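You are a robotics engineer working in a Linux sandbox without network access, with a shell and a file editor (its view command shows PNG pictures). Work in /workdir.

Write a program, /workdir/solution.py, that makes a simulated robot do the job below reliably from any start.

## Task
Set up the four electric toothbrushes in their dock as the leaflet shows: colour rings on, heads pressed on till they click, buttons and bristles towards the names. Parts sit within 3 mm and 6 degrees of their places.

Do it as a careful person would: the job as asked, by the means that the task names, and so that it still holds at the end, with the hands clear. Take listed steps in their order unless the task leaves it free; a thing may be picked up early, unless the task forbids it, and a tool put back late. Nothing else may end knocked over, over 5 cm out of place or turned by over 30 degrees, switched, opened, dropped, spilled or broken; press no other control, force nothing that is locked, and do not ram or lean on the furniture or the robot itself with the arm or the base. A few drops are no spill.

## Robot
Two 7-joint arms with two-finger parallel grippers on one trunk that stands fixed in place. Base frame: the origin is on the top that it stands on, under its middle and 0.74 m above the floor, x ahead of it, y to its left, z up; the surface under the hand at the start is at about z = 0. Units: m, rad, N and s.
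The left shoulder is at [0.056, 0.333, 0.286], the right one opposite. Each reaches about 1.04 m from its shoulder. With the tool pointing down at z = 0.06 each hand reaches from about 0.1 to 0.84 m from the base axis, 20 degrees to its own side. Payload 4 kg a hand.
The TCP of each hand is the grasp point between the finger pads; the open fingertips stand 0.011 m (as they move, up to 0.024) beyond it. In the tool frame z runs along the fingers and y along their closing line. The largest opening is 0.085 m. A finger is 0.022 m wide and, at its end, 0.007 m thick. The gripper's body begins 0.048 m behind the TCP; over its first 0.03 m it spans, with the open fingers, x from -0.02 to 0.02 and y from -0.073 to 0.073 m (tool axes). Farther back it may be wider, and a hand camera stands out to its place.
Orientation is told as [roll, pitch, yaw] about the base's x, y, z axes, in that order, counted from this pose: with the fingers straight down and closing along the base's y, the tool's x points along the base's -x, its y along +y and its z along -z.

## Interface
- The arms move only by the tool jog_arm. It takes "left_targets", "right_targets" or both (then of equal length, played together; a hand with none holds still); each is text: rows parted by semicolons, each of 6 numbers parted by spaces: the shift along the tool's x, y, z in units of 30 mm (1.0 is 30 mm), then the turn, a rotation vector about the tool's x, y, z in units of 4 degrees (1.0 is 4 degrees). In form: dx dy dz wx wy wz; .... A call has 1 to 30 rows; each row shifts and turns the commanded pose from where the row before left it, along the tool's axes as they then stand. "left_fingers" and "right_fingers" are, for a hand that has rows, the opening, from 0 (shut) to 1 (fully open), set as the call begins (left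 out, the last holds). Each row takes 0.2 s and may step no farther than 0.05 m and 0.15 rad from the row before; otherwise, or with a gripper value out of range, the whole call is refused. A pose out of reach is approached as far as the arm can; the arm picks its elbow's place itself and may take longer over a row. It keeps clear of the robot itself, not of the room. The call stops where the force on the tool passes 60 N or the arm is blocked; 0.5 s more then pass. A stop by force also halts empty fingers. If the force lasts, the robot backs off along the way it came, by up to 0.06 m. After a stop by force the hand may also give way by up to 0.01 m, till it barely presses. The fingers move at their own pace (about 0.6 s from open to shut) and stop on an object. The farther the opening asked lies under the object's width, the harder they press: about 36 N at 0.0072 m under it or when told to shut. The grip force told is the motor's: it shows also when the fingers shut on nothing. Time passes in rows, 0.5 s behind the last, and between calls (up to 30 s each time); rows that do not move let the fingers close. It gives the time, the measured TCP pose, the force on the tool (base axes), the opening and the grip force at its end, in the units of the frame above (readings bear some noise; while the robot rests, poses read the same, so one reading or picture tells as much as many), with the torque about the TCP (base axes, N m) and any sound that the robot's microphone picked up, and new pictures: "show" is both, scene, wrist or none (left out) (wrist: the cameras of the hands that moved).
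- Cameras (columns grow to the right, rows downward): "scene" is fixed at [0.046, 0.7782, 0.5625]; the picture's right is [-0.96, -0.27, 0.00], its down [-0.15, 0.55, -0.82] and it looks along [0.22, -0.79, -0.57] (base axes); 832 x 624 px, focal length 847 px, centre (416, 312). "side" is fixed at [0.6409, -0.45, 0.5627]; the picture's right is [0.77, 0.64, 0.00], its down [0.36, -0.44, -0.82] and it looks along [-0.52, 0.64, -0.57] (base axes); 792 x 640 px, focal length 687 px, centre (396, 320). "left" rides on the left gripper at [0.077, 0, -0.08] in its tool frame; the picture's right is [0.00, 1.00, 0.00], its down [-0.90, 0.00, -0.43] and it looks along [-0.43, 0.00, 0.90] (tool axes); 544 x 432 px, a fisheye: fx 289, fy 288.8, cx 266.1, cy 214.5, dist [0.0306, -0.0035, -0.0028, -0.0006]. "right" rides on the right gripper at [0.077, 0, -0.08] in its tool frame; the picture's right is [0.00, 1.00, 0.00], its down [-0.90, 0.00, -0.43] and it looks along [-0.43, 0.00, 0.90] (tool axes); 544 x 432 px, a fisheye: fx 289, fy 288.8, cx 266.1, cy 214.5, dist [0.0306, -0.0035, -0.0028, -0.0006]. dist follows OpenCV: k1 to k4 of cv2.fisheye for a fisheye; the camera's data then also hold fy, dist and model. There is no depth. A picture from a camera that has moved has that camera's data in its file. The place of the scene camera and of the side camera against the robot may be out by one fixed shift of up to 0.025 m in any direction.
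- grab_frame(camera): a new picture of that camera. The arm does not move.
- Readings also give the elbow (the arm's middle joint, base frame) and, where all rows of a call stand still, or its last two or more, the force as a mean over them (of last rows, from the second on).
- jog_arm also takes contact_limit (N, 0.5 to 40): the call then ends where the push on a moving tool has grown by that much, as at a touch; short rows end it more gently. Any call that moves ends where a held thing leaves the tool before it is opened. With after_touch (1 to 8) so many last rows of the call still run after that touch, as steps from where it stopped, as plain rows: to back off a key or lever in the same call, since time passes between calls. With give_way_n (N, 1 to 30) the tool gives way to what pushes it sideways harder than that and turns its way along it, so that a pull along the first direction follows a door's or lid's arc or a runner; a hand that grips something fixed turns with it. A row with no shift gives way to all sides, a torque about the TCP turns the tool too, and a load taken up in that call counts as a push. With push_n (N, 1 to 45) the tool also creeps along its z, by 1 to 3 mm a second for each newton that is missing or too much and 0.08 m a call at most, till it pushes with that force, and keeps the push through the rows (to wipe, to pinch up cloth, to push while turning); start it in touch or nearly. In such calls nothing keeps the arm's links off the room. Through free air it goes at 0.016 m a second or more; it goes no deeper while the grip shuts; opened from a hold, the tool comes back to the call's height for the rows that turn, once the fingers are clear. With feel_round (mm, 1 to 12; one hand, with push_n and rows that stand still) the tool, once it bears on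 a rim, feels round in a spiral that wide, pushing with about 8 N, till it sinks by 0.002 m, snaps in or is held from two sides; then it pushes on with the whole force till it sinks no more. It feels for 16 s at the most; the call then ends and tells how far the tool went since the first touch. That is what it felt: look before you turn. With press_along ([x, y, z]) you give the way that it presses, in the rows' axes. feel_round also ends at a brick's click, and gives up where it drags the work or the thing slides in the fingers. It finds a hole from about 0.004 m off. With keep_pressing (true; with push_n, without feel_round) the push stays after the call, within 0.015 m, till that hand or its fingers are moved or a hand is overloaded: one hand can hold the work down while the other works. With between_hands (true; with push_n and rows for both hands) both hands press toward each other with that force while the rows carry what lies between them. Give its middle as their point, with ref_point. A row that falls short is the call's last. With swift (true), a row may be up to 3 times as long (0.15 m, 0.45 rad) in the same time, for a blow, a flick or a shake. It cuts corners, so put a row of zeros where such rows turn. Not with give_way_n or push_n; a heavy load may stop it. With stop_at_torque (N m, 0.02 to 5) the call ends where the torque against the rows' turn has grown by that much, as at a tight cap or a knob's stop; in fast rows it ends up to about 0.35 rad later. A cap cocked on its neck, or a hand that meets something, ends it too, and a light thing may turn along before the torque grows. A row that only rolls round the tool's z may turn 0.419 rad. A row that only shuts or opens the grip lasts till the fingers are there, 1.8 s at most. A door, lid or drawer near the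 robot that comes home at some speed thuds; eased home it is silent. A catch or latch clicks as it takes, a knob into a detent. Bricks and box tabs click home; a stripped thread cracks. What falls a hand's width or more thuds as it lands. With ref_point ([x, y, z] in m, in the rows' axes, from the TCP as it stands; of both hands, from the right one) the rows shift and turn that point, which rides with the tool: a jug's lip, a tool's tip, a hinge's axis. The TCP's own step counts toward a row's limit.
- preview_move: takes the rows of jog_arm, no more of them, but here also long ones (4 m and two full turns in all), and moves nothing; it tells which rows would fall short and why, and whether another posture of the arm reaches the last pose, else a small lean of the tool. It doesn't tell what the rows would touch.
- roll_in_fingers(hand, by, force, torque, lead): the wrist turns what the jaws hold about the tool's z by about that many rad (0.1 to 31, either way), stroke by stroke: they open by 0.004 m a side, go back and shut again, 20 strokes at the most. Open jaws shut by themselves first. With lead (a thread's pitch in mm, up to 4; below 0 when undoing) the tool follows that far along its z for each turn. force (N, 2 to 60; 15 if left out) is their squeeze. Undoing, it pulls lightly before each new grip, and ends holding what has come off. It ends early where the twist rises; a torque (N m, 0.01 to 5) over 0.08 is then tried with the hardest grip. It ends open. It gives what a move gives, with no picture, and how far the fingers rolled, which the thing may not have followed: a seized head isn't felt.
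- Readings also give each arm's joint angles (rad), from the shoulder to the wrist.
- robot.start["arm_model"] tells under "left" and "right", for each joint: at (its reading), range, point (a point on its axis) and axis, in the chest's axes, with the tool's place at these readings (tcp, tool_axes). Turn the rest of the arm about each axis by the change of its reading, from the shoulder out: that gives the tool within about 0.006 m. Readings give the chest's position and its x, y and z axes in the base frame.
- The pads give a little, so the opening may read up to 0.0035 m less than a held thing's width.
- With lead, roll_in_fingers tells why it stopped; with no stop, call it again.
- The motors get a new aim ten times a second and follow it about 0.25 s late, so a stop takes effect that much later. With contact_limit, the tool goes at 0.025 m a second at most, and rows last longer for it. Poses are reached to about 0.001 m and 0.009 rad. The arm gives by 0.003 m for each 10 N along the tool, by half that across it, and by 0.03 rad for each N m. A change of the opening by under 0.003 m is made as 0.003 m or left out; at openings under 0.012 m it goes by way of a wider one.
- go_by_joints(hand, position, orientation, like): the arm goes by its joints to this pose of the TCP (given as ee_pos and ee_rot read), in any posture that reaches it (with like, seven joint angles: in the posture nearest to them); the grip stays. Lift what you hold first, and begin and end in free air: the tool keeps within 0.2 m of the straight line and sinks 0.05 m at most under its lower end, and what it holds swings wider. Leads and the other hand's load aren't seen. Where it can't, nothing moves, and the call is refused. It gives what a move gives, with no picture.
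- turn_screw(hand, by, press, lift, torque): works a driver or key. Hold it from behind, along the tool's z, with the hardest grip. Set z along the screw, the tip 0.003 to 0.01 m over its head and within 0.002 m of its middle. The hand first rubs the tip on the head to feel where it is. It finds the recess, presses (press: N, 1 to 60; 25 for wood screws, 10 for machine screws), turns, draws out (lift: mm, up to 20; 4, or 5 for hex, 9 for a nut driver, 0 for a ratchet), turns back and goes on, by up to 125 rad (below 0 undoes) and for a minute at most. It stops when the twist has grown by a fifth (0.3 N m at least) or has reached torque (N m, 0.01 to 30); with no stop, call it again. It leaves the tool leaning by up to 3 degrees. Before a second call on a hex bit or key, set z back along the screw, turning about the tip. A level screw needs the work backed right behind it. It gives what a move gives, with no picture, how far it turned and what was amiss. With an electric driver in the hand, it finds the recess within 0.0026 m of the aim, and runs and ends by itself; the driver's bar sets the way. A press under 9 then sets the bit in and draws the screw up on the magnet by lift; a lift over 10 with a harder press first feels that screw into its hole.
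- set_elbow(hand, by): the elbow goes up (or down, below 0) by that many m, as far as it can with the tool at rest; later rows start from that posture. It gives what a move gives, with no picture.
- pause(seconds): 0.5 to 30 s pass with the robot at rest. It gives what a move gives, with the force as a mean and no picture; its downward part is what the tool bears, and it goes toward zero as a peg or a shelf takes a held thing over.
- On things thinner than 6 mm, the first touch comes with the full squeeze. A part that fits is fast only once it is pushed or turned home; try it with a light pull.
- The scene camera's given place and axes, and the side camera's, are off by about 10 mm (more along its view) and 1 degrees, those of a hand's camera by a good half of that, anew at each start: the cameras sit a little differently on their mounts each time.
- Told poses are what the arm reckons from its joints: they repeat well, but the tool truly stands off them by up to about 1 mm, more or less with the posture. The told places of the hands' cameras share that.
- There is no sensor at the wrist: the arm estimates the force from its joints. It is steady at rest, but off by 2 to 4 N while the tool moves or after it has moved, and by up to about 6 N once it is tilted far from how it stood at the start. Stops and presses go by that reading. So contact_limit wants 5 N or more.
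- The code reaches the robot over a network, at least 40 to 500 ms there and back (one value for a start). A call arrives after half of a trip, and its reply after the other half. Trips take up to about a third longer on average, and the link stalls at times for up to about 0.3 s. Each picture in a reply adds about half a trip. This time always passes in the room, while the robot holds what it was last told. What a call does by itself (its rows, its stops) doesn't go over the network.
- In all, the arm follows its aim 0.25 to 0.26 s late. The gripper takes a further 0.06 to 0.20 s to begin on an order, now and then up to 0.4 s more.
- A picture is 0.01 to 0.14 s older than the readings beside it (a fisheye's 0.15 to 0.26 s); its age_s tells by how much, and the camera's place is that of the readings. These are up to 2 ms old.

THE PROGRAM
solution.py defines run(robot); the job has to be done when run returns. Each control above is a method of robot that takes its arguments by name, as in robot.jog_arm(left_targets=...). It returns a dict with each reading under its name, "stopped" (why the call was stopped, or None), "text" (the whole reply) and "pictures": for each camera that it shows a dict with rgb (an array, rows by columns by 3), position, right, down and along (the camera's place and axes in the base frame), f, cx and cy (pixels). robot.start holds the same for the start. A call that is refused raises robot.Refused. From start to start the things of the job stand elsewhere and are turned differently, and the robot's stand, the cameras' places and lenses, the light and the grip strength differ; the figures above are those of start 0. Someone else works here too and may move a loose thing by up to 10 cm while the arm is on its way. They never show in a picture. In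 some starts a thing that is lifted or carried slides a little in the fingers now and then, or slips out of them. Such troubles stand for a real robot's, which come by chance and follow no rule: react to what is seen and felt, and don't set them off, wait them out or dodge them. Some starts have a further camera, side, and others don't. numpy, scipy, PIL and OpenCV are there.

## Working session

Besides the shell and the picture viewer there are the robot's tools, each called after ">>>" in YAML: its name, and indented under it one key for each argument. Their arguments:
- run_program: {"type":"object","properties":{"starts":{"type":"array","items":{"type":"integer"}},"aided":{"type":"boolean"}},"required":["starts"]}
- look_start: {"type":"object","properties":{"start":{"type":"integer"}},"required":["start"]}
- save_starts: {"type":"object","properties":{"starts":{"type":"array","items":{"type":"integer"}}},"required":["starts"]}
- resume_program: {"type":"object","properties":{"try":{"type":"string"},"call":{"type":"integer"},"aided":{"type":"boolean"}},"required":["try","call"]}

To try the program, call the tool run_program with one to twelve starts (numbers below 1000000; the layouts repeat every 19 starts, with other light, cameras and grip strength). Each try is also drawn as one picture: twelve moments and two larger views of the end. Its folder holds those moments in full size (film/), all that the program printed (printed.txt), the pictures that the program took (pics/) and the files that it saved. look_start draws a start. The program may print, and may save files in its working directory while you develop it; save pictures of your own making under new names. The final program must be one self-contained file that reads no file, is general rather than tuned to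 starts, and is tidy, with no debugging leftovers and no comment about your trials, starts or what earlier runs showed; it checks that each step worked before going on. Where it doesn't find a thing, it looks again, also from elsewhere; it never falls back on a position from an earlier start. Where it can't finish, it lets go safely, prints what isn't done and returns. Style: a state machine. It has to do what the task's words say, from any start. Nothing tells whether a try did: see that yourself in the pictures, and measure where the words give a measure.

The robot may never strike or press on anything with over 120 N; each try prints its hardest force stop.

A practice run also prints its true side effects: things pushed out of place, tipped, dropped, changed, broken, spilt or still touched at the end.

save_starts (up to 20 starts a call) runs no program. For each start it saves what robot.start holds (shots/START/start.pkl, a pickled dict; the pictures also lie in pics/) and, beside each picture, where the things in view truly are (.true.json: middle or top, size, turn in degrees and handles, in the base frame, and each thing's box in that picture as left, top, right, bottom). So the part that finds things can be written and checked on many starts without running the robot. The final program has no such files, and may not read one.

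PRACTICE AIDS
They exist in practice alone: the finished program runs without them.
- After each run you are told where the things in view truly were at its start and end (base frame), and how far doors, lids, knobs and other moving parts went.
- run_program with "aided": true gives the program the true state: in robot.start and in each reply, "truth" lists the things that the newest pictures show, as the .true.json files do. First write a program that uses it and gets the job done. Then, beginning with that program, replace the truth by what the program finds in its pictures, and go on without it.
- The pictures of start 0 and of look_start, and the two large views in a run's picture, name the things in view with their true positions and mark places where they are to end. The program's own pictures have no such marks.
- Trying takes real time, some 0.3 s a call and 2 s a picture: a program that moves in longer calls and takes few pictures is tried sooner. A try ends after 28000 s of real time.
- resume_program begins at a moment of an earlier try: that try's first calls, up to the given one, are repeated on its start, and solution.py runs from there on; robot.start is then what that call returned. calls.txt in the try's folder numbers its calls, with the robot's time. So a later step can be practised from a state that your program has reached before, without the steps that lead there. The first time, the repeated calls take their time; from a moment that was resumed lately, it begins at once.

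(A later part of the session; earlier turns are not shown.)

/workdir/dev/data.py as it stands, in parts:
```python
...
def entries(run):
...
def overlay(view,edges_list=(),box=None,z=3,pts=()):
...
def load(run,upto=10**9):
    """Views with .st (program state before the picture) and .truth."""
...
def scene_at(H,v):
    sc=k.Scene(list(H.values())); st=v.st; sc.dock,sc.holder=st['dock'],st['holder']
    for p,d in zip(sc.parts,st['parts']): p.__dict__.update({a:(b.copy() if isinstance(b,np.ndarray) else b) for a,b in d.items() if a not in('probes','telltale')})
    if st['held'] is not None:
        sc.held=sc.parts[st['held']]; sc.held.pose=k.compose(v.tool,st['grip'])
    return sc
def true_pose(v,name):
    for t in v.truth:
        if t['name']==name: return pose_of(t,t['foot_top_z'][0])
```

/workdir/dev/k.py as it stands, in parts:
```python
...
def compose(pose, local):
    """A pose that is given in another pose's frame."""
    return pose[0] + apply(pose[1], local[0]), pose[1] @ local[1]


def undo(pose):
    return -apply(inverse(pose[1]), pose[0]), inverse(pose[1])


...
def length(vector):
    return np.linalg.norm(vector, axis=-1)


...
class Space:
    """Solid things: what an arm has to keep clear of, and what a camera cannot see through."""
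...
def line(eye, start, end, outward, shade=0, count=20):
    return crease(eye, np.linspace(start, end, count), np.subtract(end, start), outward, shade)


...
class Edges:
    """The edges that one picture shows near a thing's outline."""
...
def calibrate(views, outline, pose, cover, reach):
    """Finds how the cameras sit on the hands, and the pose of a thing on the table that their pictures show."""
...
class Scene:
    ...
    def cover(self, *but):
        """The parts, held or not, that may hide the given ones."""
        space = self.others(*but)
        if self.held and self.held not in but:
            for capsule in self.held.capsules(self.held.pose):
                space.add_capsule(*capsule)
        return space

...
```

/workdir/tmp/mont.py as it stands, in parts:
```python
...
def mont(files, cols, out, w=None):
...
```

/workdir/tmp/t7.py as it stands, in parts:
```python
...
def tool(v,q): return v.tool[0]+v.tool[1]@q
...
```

```bash
cd /workdir; cat solution.py dev/drive.py dev/harness.py dev/data.py dev/lay.py; cat tmp/old.py tmp/mont.py tmp/t17.py; ls runs
```

```text
import sys
sys.path.insert(0,'/workdir/dev')
from drive import drive
def run(robot): drive(robot)
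"""Dev wrapper: logs each state and compares with the truth when aided."""
import time,pickle,os,traceback
import numpy as np, math
import k
from k import *
from harness import Tap
def tname(part):
    return {Handle:BRUSHES[part.slot][0]+' toothbrush handle',Ring:BRUSHES[part.slot][1]+' brush ring',Head:'fresh brush head'}[type(part)]
def tpose(part,truth):
    c=[t for t in truth or [] if t['name']==tname(part)]
    if not c or part.pose is None: return None
    mid=part.pose[0]+part.pose[1][:,2]*{Handle:0.085,Ring:0.004,Head:0.0385}[type(part)]+(part.pose[1]@FRONT*0.002 if type(part) is Head else 0)
    t=min(c,key=lambda t:length(np.array(t['centre'])-mid)); return t,mid
def perr(part,truth):
    r=tpose(part,truth)
    if r is None: return '?'
    t,mid=r; d=(mid-t['centre'])*1000; a=np.degrees(wrap(yaw_of(part.pose[1])-np.radians(t['yaw'])))
    return f"({d[0]:.0f},{d[1]:.0f},{d[2]:.0f}"+('' if type(part) is Ring else f",{a:.0f}°")+(f",tilt{t['tilt']}" if t['tilt']>1 else '')+')'
def short(p): return '-' if p is None else type(p).__name__[:2]+str(p.slot)
class Dev(Job):
    def __init__(s,robot):
        s.tap=robot; super().__init__(robot); s.f=open('log.txt','w'); s.t0=time.time(); s.snap=open('snap.pkl','wb'); s.line=[]
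    def log(s,*a): print(*a,file=s.f,flush=True)
    def see(s,pose=None):
        st=dict(dock=s.scene.dock,holder=s.scene.holder,parts=[dict(p.__dict__,probes=None) for p in s.scene.parts],held=s.scene.held and s.scene.parts.index(s.scene.held),grip=s.grip,mount={h.side:h.mount for h in s.hands},state=s.state.name,part=s.part and s.scene.parts.index(s.part))
        try: v=super().see(pose)
        finally: pickle.dump((s.tap.n,st),s.snap); s.snap.flush()
        if s.scene.held: s.log(f'   #{s.tap.n} held {perr(s.part,s.tap.truth)} sup {s.fit.support:.2f} n{s.fit.count} grip {(s.grip[0]*1000).round(1)}')
        return v
    def step(s,state):
        s.state=state; t=time.time(); c=time.process_time(); n=s.tap.n
        try: nx=super().step(state)
        except Trouble as e:
            s.log(f'#{n}-{s.tap.n} {state.name} {short(s.part)} TROUBLE {e}'); print(f'#{s.tap.n}',end=' '); raise
        x=''; T=s.tap.truth
        if state is State.CHOOSE and nx is State.GRASP: x=f'{s.plan.hand.side} cost {s.plan.cost:.1f} pitch {np.degrees(math.acos(min(1,-s.plan.grip[1][2,2]))):.0f} rise {s.plan.rise:.2f} aside {s.plan.aside}'
        if state in (State.SURVEY,State.SEARCH,State.VERIFY): x=' '.join(short(p)+('LOST' if p.lost else perr(p,T)) for p in s.scene.parts)
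        if state is State.INSPECT: x=' '.join(f'{short(p)}{perr(p,T)}d{np.degrees(p.yaw_doubt):.1f}' for p in s.scene.parts[:4] if not p.lost)
        if state is State.INSERT: x=f'gap {s.gap*1000:.1f} F {s.hand.force}'
        if state in (State.PRESS,State.TAMP): x=f'home {s.part.home}'
        if state is State.RELEASE: x=perr(s.part,T)
        s.log(f'#{n}-{s.tap.n} {state.name} {short(s.part)} {x} [{time.time()-t:.0f}s cpu{time.process_time()-c:.1f}]')
        return nx
def drive(robot):
    np.set_printoptions(precision=1,suppress=True,linewidth=200)
    robot=Tap(robot); j=Dev(robot)
    om=j.scene.measure
    def m(part,view,doubt=0.006):
        r=om(part,view,doubt)
        if j.state is not State.SURVEY: j.log(f'   #{robot.n} measure {short(part)} {r} {perr(part,robot.truth)} d{np.degrees(part.yaw_doubt):.1f}')
        return r
    j.scene.measure=m
    try: j.run()
    except Exception: j.log(traceback.format_exc()); print(traceback.format_exc()[-600:])
    print(f'{time.time()-j.t0:.0f}s cpu {time.process_time():.0f} calls {robot.n}')
import pickle, time, copy
class Tap:
    """Logs calls and replies (dev only)."""
    def __init__(s,robot):
        s._r=robot; s.start=robot.start; s.Refused=robot.Refused; s.truth=robot.start.get('truth'); s._f=open('tap.pkl','wb'); s.n=0; s.spent={}
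        s._put('start',{},robot.start)
    def _put(s,name,kw,o):
        if isinstance(o,dict):
            o=dict(o); o['pictures']={c:{k:v for k,v in p.items() if k!='rgb'} for c,p in o.get('pictures',{}).items()}
        pickle.dump((s.n,name,kw,o),s._f); s._f.flush()
    def __getattr__(s,name):
        def f(**kw):
            s.n+=1; t=time.time()
            try: o=getattr(s._r,name)(**kw)
            except s._r.Refused as e: s._put(name,kw,str(e)); raise
            k=name+('+pic' if o.get('pictures') else ''); a=s.spent.setdefault(k,[0,0]); a[0]+=1; a[1]=round(a[1]+time.time()-t,1)
            if o.get('pictures') and 'truth' in o: s.truth=o['truth']
            s._put(name,kw,o); return o
        return f
import pickle,glob,os,sys,cv2,numpy as np
import k
from lay import truth as shot_truth
class FakeRobot:
    class Refused(Exception): pass
def entries(run):
    out=[]
    with open(f'/workdir/runs/{run}/tap.pkl','rb') as f:
        while True:
            try: out.append(pickle.load(f))
            except Exception: break
    files=sorted(glob.glob(f'/workdir/runs/{run}/pics/*.png')); by={}
    for f in files: by.setdefault(os.path.basename(f)[4:-4],[]).append(f)
    for n,name,kw,o in out:
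        if isinstance(o,dict):
            for c,p in o.get('pictures',{}).items():
                p['file']=by[c].pop(0) if by.get(c) else None
    return out
def withrgb(o):
    o=dict(o); o['pictures']={c:dict(p,rgb=cv2.imread(p['file'])[:,:,::-1].copy()) for c,p in o.get('pictures',{}).items() if c in('left','right')}; return o
def views(run,upto=10**9):
    E=entries(run); r=FakeRobot(); r.start=withrgb(E[0][3]); H={s:k.Hand(r,s) for s in('left','right')}; V=[]
    for n,name,kw,o in E[1:]:
        if n>upto: break
        if not isinstance(o,dict) or 'left_ee_pos' not in o: continue
        o=withrgb(o)
        for h in H.values(): h.note(o)
        for s,h in H.items():
            if s in o['pictures']:
                v=h.view; v.n=n; v.reply=o; v.robot=[l for g in H.values() for l in g.chain.links(g.joints)[:4 if g is h else 6]]; V.append(v)
    return H,V
def layout(run): return int(run.split('start')[1])%19
SURVEYS=sorted([os.path.basename(d) for d in glob.glob('/workdir/runs/00[78]_*')],key=layout)
def pose_of(t,foot=0.0): return np.array([*t['centre'][:2],foot]),k.about_z(np.radians(t['yaw']))
def overlay(view,edges_list=(),box=None,z=3,pts=()):
    if box is None:
        px=np.concatenate([e.pixels for e in edges_list]+[np.zeros((0,2))]+list(pts)); 
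        if not len(px): px=view.centre[None]
        lo=np.maximum(px.min(0)-12,0).astype(int); hi=np.minimum(px.max(0)+12,view.size).astype(int); box=(*lo,*hi)
    x0,y0,x1,y1=box; im=cv2.resize(view.rgb[y0:y1,x0:x1,::-1],None,fx=z,fy=z,interpolation=cv2.INTER_CUBIC)
    def dot(p,c): cv2.circle(im,tuple((((p-[x0,y0])+0.5)*z*16-8).astype(int).tolist()),16,c,-1,cv2.LINE_AA,4)
    for e in edges_list:
        for p,o,f in zip(e.pixels,e.offset,e.found): dot(p,(0,255,0) if f and abs(o)<0.8 else (0,0,255))
    for P in pts:
        for p in P: dot(p,(255,255,0))
    return im
def robot_space(v):
    sp=k.Space()
    for l in v.robot: sp.add_capsule(*l)
    sp.add_capsule([0,0,0.09],[-0.17,0,0.8],0.018); sp.add_capsule([0,0,0.01],[0,0,0.02],0.045); sp.add_box([-0.0175,0,0.075],np.eye(3),[0.0925,0.03,0.025])
    return sp
def err(p,p0,sym=360):
    if p is None: return 'NONE'
    a=(np.degrees(k.yaw_of(p[1])-k.yaw_of(p0[1]))+sym/2)%sym-sym/2
    return f'({(p[0][0]-p0[0][0])*1000:.1f},{(p[0][1]-p0[0][1])*1000:.1f},{a:.1f})'
def snaps(run):
    out={}
    with open(f'/workdir/runs/{run}/snap.pkl','rb') as f:
        while True:
            try: n,st=pickle.load(f); out[n]=st
            except Exception: break
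    return out
def load(run,upto=10**9):
    """Views with .st (program state before the picture) and .truth."""
    H,V=views(run,upto); S=snaps(run); V=[v for v in V if v.n in S]
    for v in V:
        v.st=S[v.n]; v.truth=v.reply.get('truth'); v.arms=k.Space()
        for l in v.robot: v.arms.add_capsule(*l)
        v.screen(k.Space(v.arms,k.camera_mast()))
    for s,h in H.items(): h.mount=V[-1].st['mount'][s].copy()
    return H,V
def scene_at(H,v):
    sc=k.Scene(list(H.values())); st=v.st; sc.dock,sc.holder=st['dock'],st['holder']
    for p,d in zip(sc.parts,st['parts']): p.__dict__.update({a:(b.copy() if isinstance(b,np.ndarray) else b) for a,b in d.items() if a not in('probes','telltale')})
    if st['held'] is not None:
        sc.held=sc.parts[st['held']]; sc.held.pose=k.compose(v.tool,st['grip'])
    return sc
def true_pose(v,name):
    for t in v.truth:
        if t['name']==name: return pose_of(t,t['foot_top_z'][0])
import json,glob,pickle,numpy as np
def truth(s):
    T={}; heads=[]
    for f in sorted(glob.glob(f'/workdir/shots/{s}/pics/*.true.json')):
        th=json.load(open(f))['things']
        for t in th:
            if t['name']=='fresh brush head':
                if not any(np.linalg.norm(np.array(h['centre'])-t['centre'])<0.005 for h in heads): heads.append(t)
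            else: T[t['name']]=t
    T['heads']=heads
    return T
def start(s): return pickle.load(open(f'/workdir/shots/{s}/start.pkl','rb'))
import sys; sys.path[:0]=['/workdir/dev','/workdir/tmp']
from data import *; from k import *; from mont import mont; import lg
class FH:
    def __init__(s,side): s.side=side; s.mount=np.zeros(6); s.opening=0.085
def old(run):
    L=lg.load(run); H={s:FH(s) for s in('left','right')}; V=[]
    for l in L:
        if l['cam'] not in H: V.append(None); continue
        h=H[l['cam']]; h.opening=l['read'].get(l['cam']+'_width',0.085); v=View(l,h); v.tag=l['tag']; v.truth=l['truth']; V.append(v)
    return H,V
def tr(v,name,near=None):
    c=[t for t in v.truth if name in t['name']]
    return min(c,key=lambda t:np.linalg.norm(np.array(t['centre'][:2])-near[:2])) if near is not None else c[0]
import cv2, numpy as np, sys
def mont(files, cols, out, w=None):
    ims=[cv2.imread(f) if isinstance(f,str) else f for f in files]
    if w: ims=[cv2.resize(i,(w,int(i.shape[0]*w/i.shape[1])),interpolation=cv2.INTER_AREA if w<i.shape[1] else cv2.INTER_CUBIC) for i in ims]
    H=max(i.shape[0] for i in ims); W=max(i.shape[1] for i in ims)
    rows=(len(ims)+cols-1)//cols
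    M=np.zeros((rows*H,cols*W,3),np.uint8)
    for k,i in enumerate(ims):
        M[(k//cols)*H:(k//cols)*H+i.shape[0],(k%cols)*W:(k%cols)*W+i.shape[1]]=i
    cv2.imwrite(out,M)
if __name__=='__main__':
    mont(sys.argv[4:],int(sys.argv[2]),sys.argv[1],int(sys.argv[3]) or None)
from old import *
np.set_printoptions(precision=1,suppress=True,linewidth=200)
for run in sys.argv[1:]:
    H,V=load(run); D=next(p for v in V if (p:=true_pose(v,'toothbrush dock')))
    show=lambda: {s:(h.mount*1000).round(1).tolist() for s,h in H.items()}
    print('survey',show())
    W=[v for v in V if v.st['state']=='SURVEY' or length(v.place-D[0])<0.5]
    oe=k.Edges
    covers={id(v):scene_at(H,v).cover() for v in W}
    class E2(oe):
        def __init__(s,view,outline,pose,reach,cover): super().__init__(view,outline,pose,reach,covers[id(view)])
    k.Edges=E2
    d=calibrate(W,dock_outline,V[-1].st['dock'],None,4)
    print('all',len(W),show(),err(d,D))
    for v in W[::2]:
        f=Fit(dock_outline,d,[v],FLAT,3); print(f'{v.n}{v.hand.side[0]} z{v.place[2]:.2f} {err(f.pose,d)} s{f.support:.2f}',end='; ')
    print(); k.Edges=oe
002_start0
003_start0
004_start9
005_start9
006_start9
007_start0
007_start13
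007_start2
008_start20
008_start22
008_start23
008_start24
008_start25
008_start26
008_start27
008_start28
008_start29
008_start30
008_start31
008_start33
009_start9
010_start9
011_start9
012_start2
012_start9
```

```bash
cd /workdir; cat runs/012_start9/log.txt | cut -c1-220 | head -120; python3 -c "
import sys; sys.path[:0]=['/workdir/dev','/workdir/tmp']
from old import *
E=entries('012_start9')
for t in E[0][3]['truth']: print(t)
"
```

```text
#0-23 SURVEY - Ha0(1,-1,-0,86°) Ha1(0,1,1,119°) Ha2(-0,-0,1,26°) Ha3(-1,-0,0,106°) Ri0(2,1,-0) Ri1(-0,0,-0) Ri2(2,-1,0) Ri3(0,2,-0) He0(1,-0,1,2°) He1(1,0,1,5°) He2(1,0,1,5°) He3(2,0,1,5°) [72s cpu16.3]
#23-23 CHOOSE Ha0  [0s cpu0.0]
   #25 measure Ha0 True (3,-0,-0,86°) dinf
   #25 measure Ha1 True (6,1,1,119°) dinf
   #25 measure Ha2 True (-0,1,1,26°) dinf
   #25 measure Ha3 True (0,1,0,-2°) d1.6
   #25 measure Ha3 True (0,1,0,-2°) d1.6
#23-25 INSPECT Ha0 Ha0(3,-0,-0,86°)dinf Ha1(6,1,1,119°)dinf Ha2(-0,1,1,26°)dinf Ha3(0,1,0,-2°)d1.6 [11s cpu0.5]
#25-25 CHOOSE Ha0  [0s cpu0.0]
   #27 measure Ha0 True (0,1,-1,4°) d1.4
   #27 measure Ha0 True (0,1,-1,4°) d1.4
   #27 measure Ha1 True (9,2,1,119°) dinf
   #27 measure Ha2 True (-0,0,1,26°) dinf
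   #27 measure Ha3 True (1,1,0,-2°) d1.2
#25-27 INSPECT Ha0 Ha0(0,1,-1,4°)d1.4 Ha1(9,2,1,119°)dinf Ha2(-0,0,1,26°)dinf Ha3(1,1,0,-2°)d1.2 [4s cpu0.5]
#27-27 CHOOSE Ha1  [0s cpu0.0]
   #30 measure Ha0 True (-1,-1,-1,4°) d1.4
   #30 measure Ha1 True (4,-1,1,6°) d1.3
   #30 measure Ha1 True (4,-1,1,6°) d1.3
   #30 measure Ha2 True (-3,-3,1,26°) dinf
   #30 measure Ha3 True (0,0,0,-2°) d1.2
#27-30 INSPECT Ha1 Ha0(-1,-1,-1,4°)d1.4 Ha1(4,-1,1,6°)d1.3 Ha2(-3,-3,1,26°)dinf Ha3(0,0,0,-2°)d1.2 [10s cpu0.6]
#30-30 CHOOSE Ha2  [0s cpu0.0]
   #33 measure Ha0 True (-0,3,-1,4°) d1.3
   #33 measure Ha1 False (4,-1,1,6°) d1.3
   #33 measure Ha2 True (-1,-1,1,1°) d1.4
   #33 measure Ha2 True (-1,-1,1,1°) d1.4
   #33 measure Ha3 True (0,1,0,-2°) d1.1
#30-33 INSPECT Ha2 Ha0(-0,3,-1,4°)d1.3 Ha1(4,-1,1,6°)d1.3 Ha2(-1,-1,1,1°)d1.4 Ha3(0,1,0,-2°)d1.1 [8s cpu0.6]
#33-33 CHOOSE Ha0 right cost 2.6 pitch 15 rise 0.21 aside False [1s cpu0.7]
   #39 measure Ha0 True (1,1,-1,4°) d1.3
   #41 measure Ha0 True (0,2,-1,4°) d1.3
   #44 measure Ha0 True (0,2,-1,4°) d1.3
   #48 held (0,4,-0,4°) sup 0.81 n87 grip [ 29.8  -1.  123.3]
#33-48 GRASP Ha0  [26s cpu0.4]
#48-49 CARRY Ha0  [9s cpu0.1]
   #50 held (-2,-2,-0,4°) sup 0.77 n83 grip [ 30.   -0.8 123.2]
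   #52 held (-2,-2,0,4°,tilt2) sup 0.79 n85 grip [ 30.3  -0.8 123.1]
#49-54 INSERT Ha0 gap 0.5 F [0.3 1.8 0.6] [11s cpu0.3]
#54-57 RELEASE Ha0 (0,0,0,4°) [4s cpu0.1]
#57-57 CHOOSE Ha1 right cost 0.9 pitch 0 rise 0.21 aside False [1s cpu1.3]
   #60 measure Ha1 True (0,-1,1,6°) d1.3
   #62 measure Ha1 True (-0,-1,1,6°) d1.3
   #65 measure Ha1 True (-1,-1,1,6°) d1.3
   #69 held (-1,-2,0,7°) sup 0.86 n91 grip [  0.1  -1.7 127.8]
#57-69 GRASP Ha1  [18s cpu0.3]
#69-70 CARRY Ha1  [10s cpu0.1]
   #71 held (4,1,1,6°) sup 0.80 n85 grip [  0.   -1.7 127.9]
   #73 held (4,1,1,6°) sup 0.76 n81 grip [  1.2  -1.9 127.9]
#70-75 INSERT Ha1 gap 0.8 F [2.2 1.1 1.8] [11s cpu0.2]
#75-78 RELEASE Ha1 (2,1,0,5°) [4s cpu0.1]
#78-78 CHOOSE Ha1  [0s cpu0.0]
#78-81 SEARCH Ha1 Ha0(0,0,0,4°) Ha1(437,753,-20,-25°) Ha2(-1,-1,1,1°) Ha3(0,1,0,-2°) Ri0(2,1,-0) Ri1(-0,0,-0) Ri2(2,-1,0) Ri3(0,2,-0) He0(1,-0,1,2°) He1(1,0,1,5°) He2(1,0,1,5°) He3(2,0,1,5°) [4s cpu0.7]
#81-81 CHOOSE Ha1  [0s cpu0.0]
#81-81 INSPECT Ha1 TROUBLE no place to look from
#81-82 RECOVER Ha1  [1s cpu0.0]
#82-82 CHOOSE Ha1  [0s cpu0.0]
#82-82 INSPECT Ha1 TROUBLE no place to look from
#82-83 RECOVER Ha1  [1s cpu0.0]
#83-83 CHOOSE Ha1  [0s cpu0.0]
#83-83 INSPECT Ha1 TROUBLE no place to look from
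#83-84 RECOVER Ha1  [1s cpu0.0]
#84-84 CHOOSE Ha1  [0s cpu0.0]
#84-84 INSPECT Ha1 TROUBLE no place to look from
#84-85 RECOVER Ha1  [1s cpu0.0]
#85-85 CHOOSE Ha2 right cost 0.3 pitch 0 rise 0.21 aside False [1s cpu1.4]
   #88 measure Ha2 True (0,-1,1,1°) d1.4
   #90 measure Ha2 True (0,-1,1,1°) d1.4
   #93 measure Ha2 True (-1,-1,1,1°) d1.4
   #97 held (-1,-1,2,2°) sup 0.84 n87 grip [  0.3  -1.4 128.3]
#85-97 GRASP Ha2  [23s cpu0.4]
#97-98 CARRY Ha2  [6s cpu0.1]
   #99 held (1,-2,1,2°) sup 0.81 n84 grip [  0.8  -1.5 128.1]
   #101 held (1,-2,1,1°) sup 0.81 n85 grip [  1.1  -1.5 128.1]
#98-103 INSERT Ha2 gap 1.2 F [-0.2  0.5  0.8] [10s cpu0.3]
#103-106 RELEASE Ha2 (0,-1,0,1°) [4s cpu0.1]
#106-106 CHOOSE Ha3 right cost 0.6 pitch 0 rise 0.21 aside False [1s cpu1.1]
   #109 measure Ha3 True (0,-0,1,-2°) d1.1
   #111 measure Ha3 True (-1,-1,0,-2°) d1.1
   #114 measure Ha3 True (-1,-1,1,-2°) d1.1
   #118 held (-2,-1,1,-2°) sup 0.87 n93 grip [  1.    0.8 128.1]
#106-118 GRASP Ha3  [18s cpu0.4]
#118-119 CARRY Ha3  [10s cpu0.1]
   #120 held (3,-0,1,-1°) sup 0.92 n99 grip [  1.7   0.8 128.3]
   #122 held (3,-0,0,-1°) sup 0.91 n98 grip [  2.2   1.  128.2]
#119-124 INSERT Ha3 gap 0.8 F [ 1.3 -0.5  0.2] [10s cpu0.3]
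#124-127 RELEASE Ha3 (2,0,0,-1°) [4s cpu0.1]
#127-127 CHOOSE Ha1  [0s cpu0.1]
#127-129 FINISH Ha1  [5s cpu0.0]
{'name': 'toothbrush dock', 'centre': [0.318, -0.093, 0.017], 'size': [0.255, 0.09, 0.034], 'yaw': 30.0, 'tilt': 0, 'foot_top_z': [0.0, 0.034]}
{'name': 'black toothbrush handle', 'centre': [0.114, 0.137, 0.085], 'size': [0.027, 0.027, 0.17], 'yaw': -86.0, 'tilt': 0, 'foot_top_z': [0.0, 0.17]}
{'name': 'red brush ring', 'centre': [0.163, -0.258, 0.004], 'size': [0.018, 0.017, 0.008], 'yaw': 88.0, 'tilt': 0, 'foot_top_z': [0.0, 0.008]}
{'name': 'white toothbrush handle', 'centre': [0.328, 0.15, 0.085], 'size': [0.027, 0.027, 0.17], 'yaw': -119.0, 'tilt': 0, 'foot_top_z': [0.0, 0.17]}
{'name': 'purple brush ring', 'centre': [0.224, 0.109, 0.004], 'size': [0.018, 0.017, 0.008], 'yaw': 168.0, 'tilt': 0, 'foot_top_z': [0.0, 0.008]}
{'name': 'pink toothbrush handle', 'centre': [0.107, 0.082, 0.085], 'size': [0.027, 0.027, 0.17], 'yaw': -26.0, 'tilt': 0, 'foot_top_z': [0.0, 0.17]}
{'name': 'yellow brush ring', 'centre': [0.4, -0.225, 0.004], 'size': [0.018, 0.017, 0.008], 'yaw': 132.0, 'tilt': 0, 'foot_top_z': [0.0, 0.008]}
{'name': 'green toothbrush handle', 'centre': [0.224, 0.205, 0.085], 'size': [0.027, 0.027, 0.17], 'yaw': -106.0, 'tilt': 0, 'foot_top_z': [0.0, 0.17]}
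{'name': 'blue brush ring', 'centre': [0.352, -0.308, 0.004], 'size': [0.018, 0.017, 0.008], 'yaw': -89.0, 'tilt': 0, 'foot_top_z': [0.0, 0.008]}
{'name': 'fresh brush head', 'centre': [0.288, -0.241, 0.05], 'size': [0.014, 0.018, 0.077], 'yaw': -89.0, 'tilt': 0, 'foot_top_z': [0.012, 0.089]}
{'name': 'fresh brush head', 'centre': [0.289, -0.281, 0.05], 'size': [0.014, 0.018, 0.077], 'yaw': -89.0, 'tilt': 0, 'foot_top_z': [0.012, 0.089]}
{'name': 'fresh brush head', 'centre': [0.289, -0.321, 0.05], 'size': [0.014, 0.018, 0.077], 'yaw': -89.0, 'tilt': 0, 'foot_top_z': [0.012, 0.089]}
{'name': 'fresh brush head', 'centre': [0.29, -0.361, 0.05], 'size': [0.014, 0.018, 0.077], 'yaw': -89.0, 'tilt': 0, 'foot_top_z': [0.012, 0.089]}
{'name': 'leaflet', 'centre': [0.582, -0.132, 0.133], 'size': [0.42, 0.193, 0.265], 'yaw': -86.0, 'tilt': 0, 'foot_top_z': [0.0, 0.265]}
{'name': 'snake plant', 'centre': [0.645, -0.59, 0.25], 'size': [0.168, 0.168, 0.5], 'yaw': -90.0, 'tilt': 0, 'foot_top_z': [0.0, 0.5]}
{'name': 'tenth socket switch', 'centre': [0.809, -0.485, 0.287], 'handles': [[0.808, -0.485, 0.279]], 'moves': 'turns', 'axis': [0.0, -1.0, 0.0], 'pivot': [0.81, -0.485, 0.287], 'now': 7.0, 'shut_open': [-7.0, 7.0]}
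```

View /workdir/runs/012_start9/film.png

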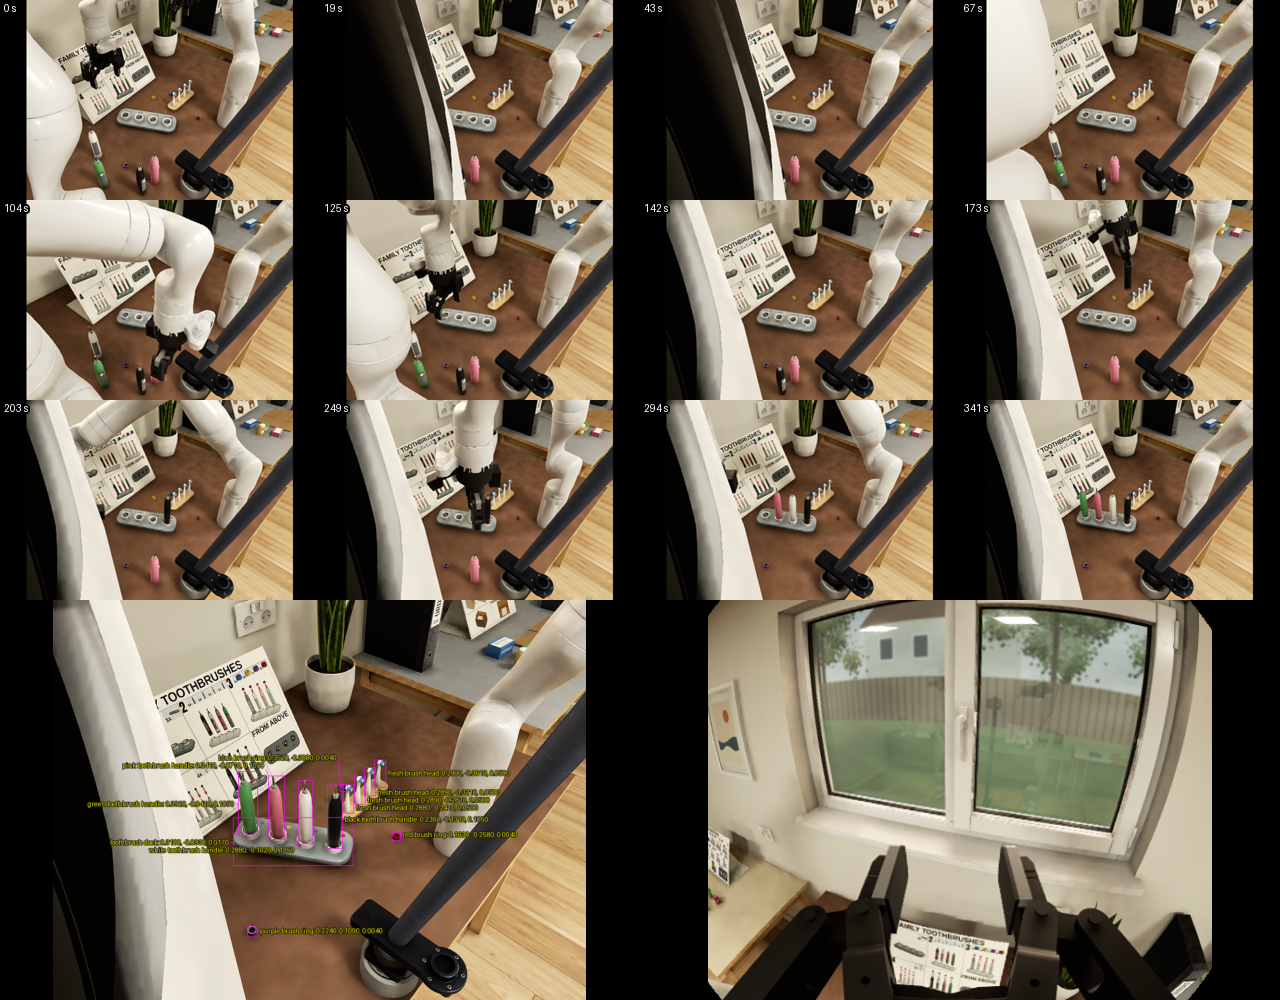

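```bash
cd /workdir; cat > tmp/u1.py <<'E'
from old import *
np.set_printoptions(precision=1,suppress=True,linewidth=200)
ims=[]
for run in ['012_start9','012_start2']:
    H,V=load(run)
    for side in ('right',):
        W=[v for v in V if v.hand.side==side]
        a=W[1]; b=next(v for v in W if abs(v.opening-0.046)<0.004)
        for v in (a,b):
            print(v.n,v.opening)
            ims.append(cv2.resize((255*(v.rgb[190:330,120:420,::-1]/255.)**0.6).astype(np.uint8),None,fx=2.6,fy=2.6,interpolation=cv2.INTER_CUBIC))
mont(ims,2,'/workdir/tmp/a.png')
E
python3 tmp/u1.py
```

```text
6 0.0852
39 0.0464
6 0.0852
97 0.0459
```

View /workdir/tmp/a.png

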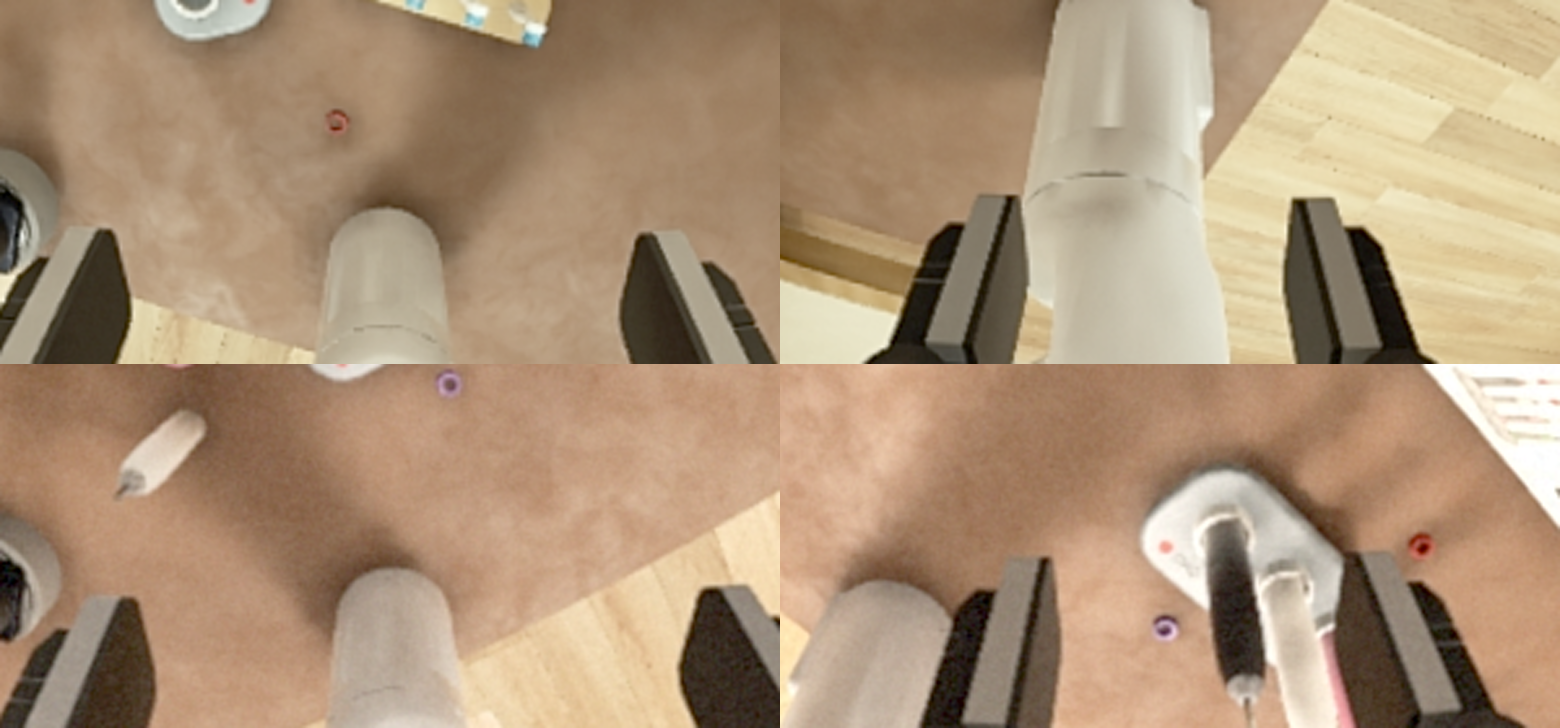

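```bash
cd /workdir; cat > tmp/u2.py <<'E'
from old import *
np.set_printoptions(precision=2,suppress=True,linewidth=200)
TIP=np.array([0,0,0.011])
def finger_outline(eye,half=0.0426,tip=0.011):
    out=[]
    for s in (1,-1):
        near,far=np.array([0.011,s*half,tip]),np.array([-0.011,s*half,tip])
        out+=[line(eye,far+[0.002,0,0],near-[0.002,0,0],(0,0,1),-1,10),
              line(eye,far-[0,0,0.002],far-[0,0,0.012],(-1,0,0),-1,6),
              line(eye,near+[0,s*0.0012,0],near+[0,s*0.0055,0],(0,0,1),0,5)]
    return np.concatenate(out)
ims=[]
for run in ['012_start9','012_start2']:
    H,V=load(run); D=next(p for v in V if (p:=true_pose(v,'toothbrush dock')))
    W=[v for v in V if v.st['state']=='SURVEY' or length(v.place-D[0])<0.5]
    oe=k.Edges
    covers={id(v):scene_at(H,v).cover() for v in W}
    class E2(oe):
        def __init__(s,view,outline,pose,reach,cover): super().__init__(view,outline,pose,reach,covers[id(view)])
    for tag in ('survey','all'):
        if tag=='all':
            k.Edges=E2; d=calibrate(W,dock_outline,V[-1].st['dock'],None,4); k.Edges=oe
        for side in H:
            R=[]
            for v in V:
                if v.hand.side==side and v.opening>0.08:
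                    g=v.gripper; v.gripper=Space(); v.gripper.hides=lambda e,p:np.zeros(len(p),bool)
                    f=Fit(finger_outline,v.tool,[v],(0.006,0.006,0.006,0.001,0.001,0.001),8,None,v.tool[1],compose(v.tool,(TIP,np.eye(3)))[0]); v.gripper=g
                    R.append([*(compose(undo(v.tool),f.pose)[0]*1000),f.support])
                    if len(R)==2 and tag=='all' and side=='right': ims.append(overlay(v,f.edges,z=5))
            R=np.array(R); print(run,tag,side,sum(v.hand.side==side for v in W),(H[side].mount*1000).round(1),np.median(R,0),R.std(0))
mont(ims,1,'/workdir/tmp/a.png')
E
python3 tmp/u2.py
```

```text
012_start9 survey left 8 [ 1.1  4.3  0.3 -5.9  1.  -1.6] [-0.51  1.03 -1.99  0.61] [0.06 0.07 0.05 0.04]
012_start9 survey right 29 [ 0.4 -1.8 -4.6  2.8 -1.6 -6.1] [-1.72 -0.52 -1.25  0.74] [0.92 0.06 0.06 0.05]
012_start9 all left 8 [ 0.2  5.4  0.8 -3.5  2.6 -1.5] [-1.56  0.29 -1.9   0.61] [0.11 0.06 0.05 0.04]
012_start9 all right 29 [ 1.1 -3.8 -4.4 -0.4 -3.1 -6.5] [-2.85 -0.01 -0.56  0.64] [1.24 0.07 0.05 0.06]
012_start2 survey left 32 [ 1.2 -0.6  2.3 -3.  -1.1 -7.1] [ 1.94  0.13 -4.71  0.7 ] [1.4  0.08 0.15 0.08]
012_start2 survey right 56 [-2.8 -0.2  3.9 -2.1 -1.3  7.5] [-0.96  3.1  -1.83  0.69] [1.21 0.28 0.57 0.06]
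012_start2 all left 32 [ 1.1 -1.2  4.2 -3.5 -0.9 -6.3] [-1.1   0.02 -2.85  0.58] [1.18 0.05 0.16 0.08]
012_start2 all right 56 [-6.3 -2.4  4.1 -6.5  4.2 11.7] [-2.42  0.11 -1.08  0.6 ] [0.86 0.17 0.37 0.05]
```

View /workdir/tmp/a.png

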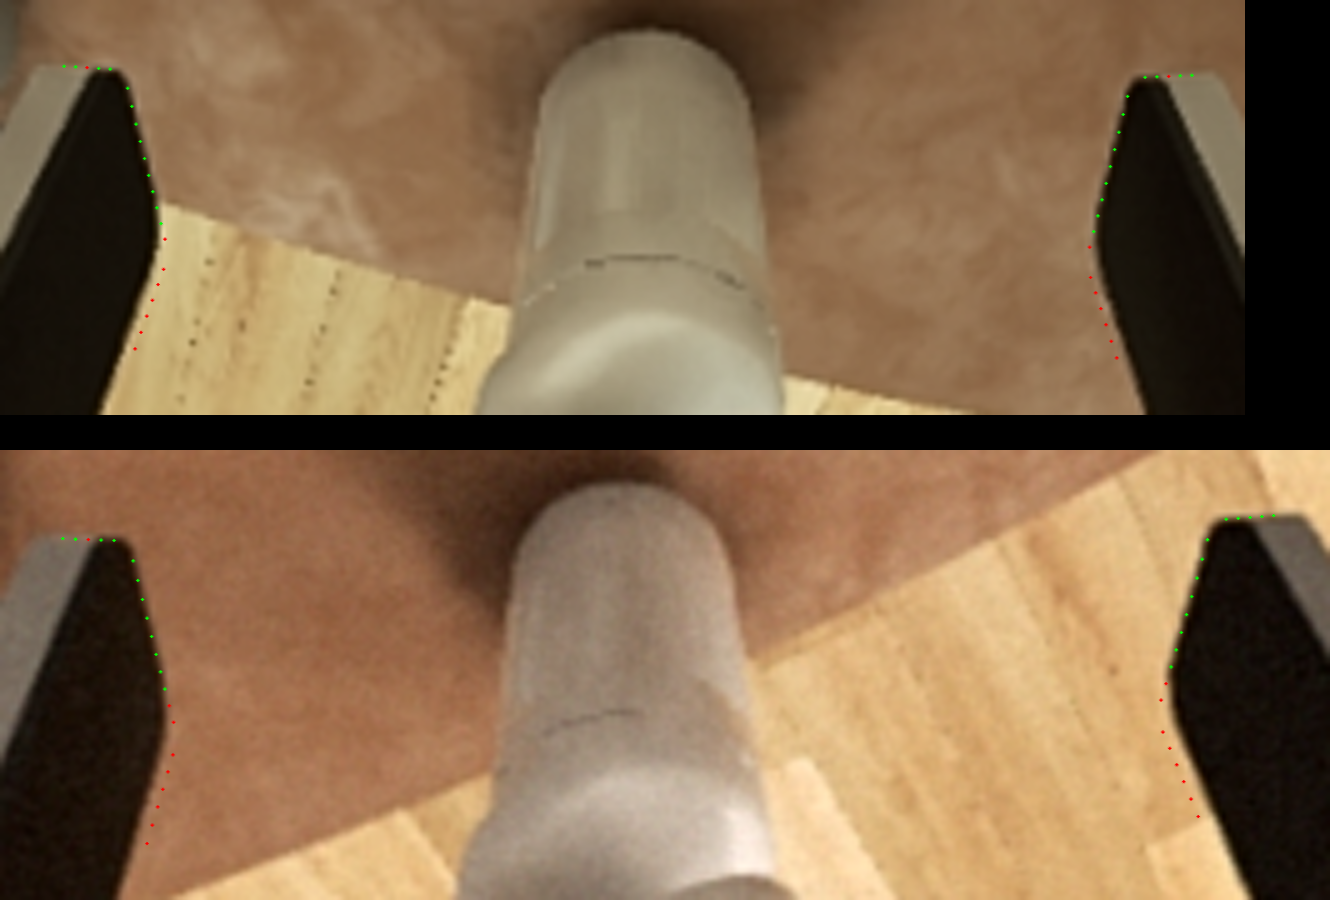

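```bash
cd /workdir; cat > tmp/u3.py <<'E'
from old import *
from scipy.optimize import least_squares
np.set_printoptions(precision=2,suppress=True,linewidth=200)
def outl(eye,half,tip,xf=-0.011,xn=0.011,splay=0,inset=0.001,thick=0.007):
    out=[]
    for s in (1,-1):
        P=lambda x,y,z:np.array([x,s*(half+y+splay*z),tip+z])
        out+=[line(eye,P(xf+0.002,0,0),P(xn-0.002,0,0),(0,0,1),-1,10),
              line(eye,P(xf,0,-0.002),P(xf,0,-0.02),(-1,0,0),-1,10),
              line(eye,P(xn,0.002,0),P(xn,0.0055,0),(0,0,1),0,4),
              line(eye,P(xn,inset,-0.002),P(xn,inset,-0.03),(0,s,0),-1,10)]
    return np.concatenate(out)
import pickle
data=[]
for run in ['012_start9','012_start2']:
    H,V=load(run); D=next(p for v in V if (p:=true_pose(v,'toothbrush dock')))
    W=[v for v in V if v.st['state']=='SURVEY' or length(v.place-D[0])<0.5]
    oe=k.Edges
    covers={id(v):scene_at(H,v).cover() for v in W}
    class E2(oe):
        def __init__(s,view,outline,pose,reach,cover): super().__init__(view,outline,pose,reach,covers[id(view)])
    k.Edges=E2; d=calibrate(W,dock_outline,V[-1].st['dock'],None,4); k.Edges=oe
    for side in H:
        for op,tip in ((0.0852,0.011),(0.046,0.021)):
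            U=[v for v in V if v.hand.side==side and abs(v.opening-op)<0.002][:12]
            if not U: continue
            offs=[];ims=[]
            for v in U:
                v.gripper.hides=lambda e,p:np.zeros(len(p),bool)
                e=Edges(v,lambda eye:outl(eye,v.opening/2,tip),v.tool,6,None); offs.append(np.where(e.found,e.offset,np.nan))
            m=np.nanmedian(offs,0).reshape(2,-1)
            print(run,side,op,len(U))
            for r in m: print('   tip',r[[0,4,9]],'far',r[[10,14,19]],'neartip',r[[20,23]],'near',r[[24,28,33]])
E
python3 tmp/u3.py 2>&1 | grep -v Warn
```

```text
012_start9 left 0.0852 10
   tip [-2.79 -2.27 -3.54] far [-3.14 -2.23 -2.47] neartip [-5.94 -5.28] near [-1.1   2.52  2.87]
   tip [-1.45 -1.   -4.26] far [-1.1  -0.06 -0.02] neartip [ 1.59 -5.66] near [-2.73  0.97  0.95]
012_start9 right 0.0852 7
   tip [-0.35  0.04 -5.63] far [-1.    0.26  0.07] neartip [-3.26 -3.7 ] near [-3.09  0.01 -0.02]
   tip [-1.14 -0.53 -4.15] far [-0.96 -0.25  0.  ] neartip [-6.32 -5.75] near [-3.06  0.28  0.09]
012_start9 right 0.046 12
   tip [-0.43  0.15 -0.69] far [-0.16  0.    0.15] neartip [-5.16 -5.16] near [-1.69  0.5   0.54]
   tip [-0.21 -0.03 -0.96] far [-0.49  0.07  0.03] neartip [-5.02 -5.02] near [-2.91  0.7   0.52]
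012_start2 left 0.0852 10
   tip [-3.48 -2.79 -4.85] far [-3.31 -2.21 -1.83] neartip [-1.75 -6.03] near [1.   2.59 3.17]
   tip [-3.3  -2.81 -4.54] far [-3.07 -1.69 -1.77] neartip [ 3.15 -1.97] near [0.62 2.66 2.76]
012_start2 left 0.046 12
   tip [-1.56 -1.45 -2.01] far [-1.32 -1.09 -1.37] neartip [-4.98 -4.  ] near [0.84 2.02 2.37]
   tip [-1.33 -1.39 -2.43] far [-1.43 -1.2  -1.27] neartip [-5.65 -4.9 ] near [-2.05  2.29  2.95]
012_start2 right 0.0852 12
   tip [-1.76 -1.65 -5.11] far [-1.64 -0.66 -0.79] neartip [ 0.72 -6.25] near [-2.53  1.32  1.06]
   tip [-1.07 -0.59 -4.55] far [-0.79 -0.37 -0.02] neartip [-1.54 -5.76] near [-2.54  0.5   0.32]
012_start2 right 0.046 12
   tip [-0.82 -0.58 -1.5 ] far [-1.09 -0.81 -0.64] neartip [-5.4  -4.86] near [-1.27  1.25  1.39]
   tip [-0.02  0.43 -1.22] far [-0.09 -0.09  0.14] neartip [-5.11 -4.54] near [-1.35  0.78  0.77]
```

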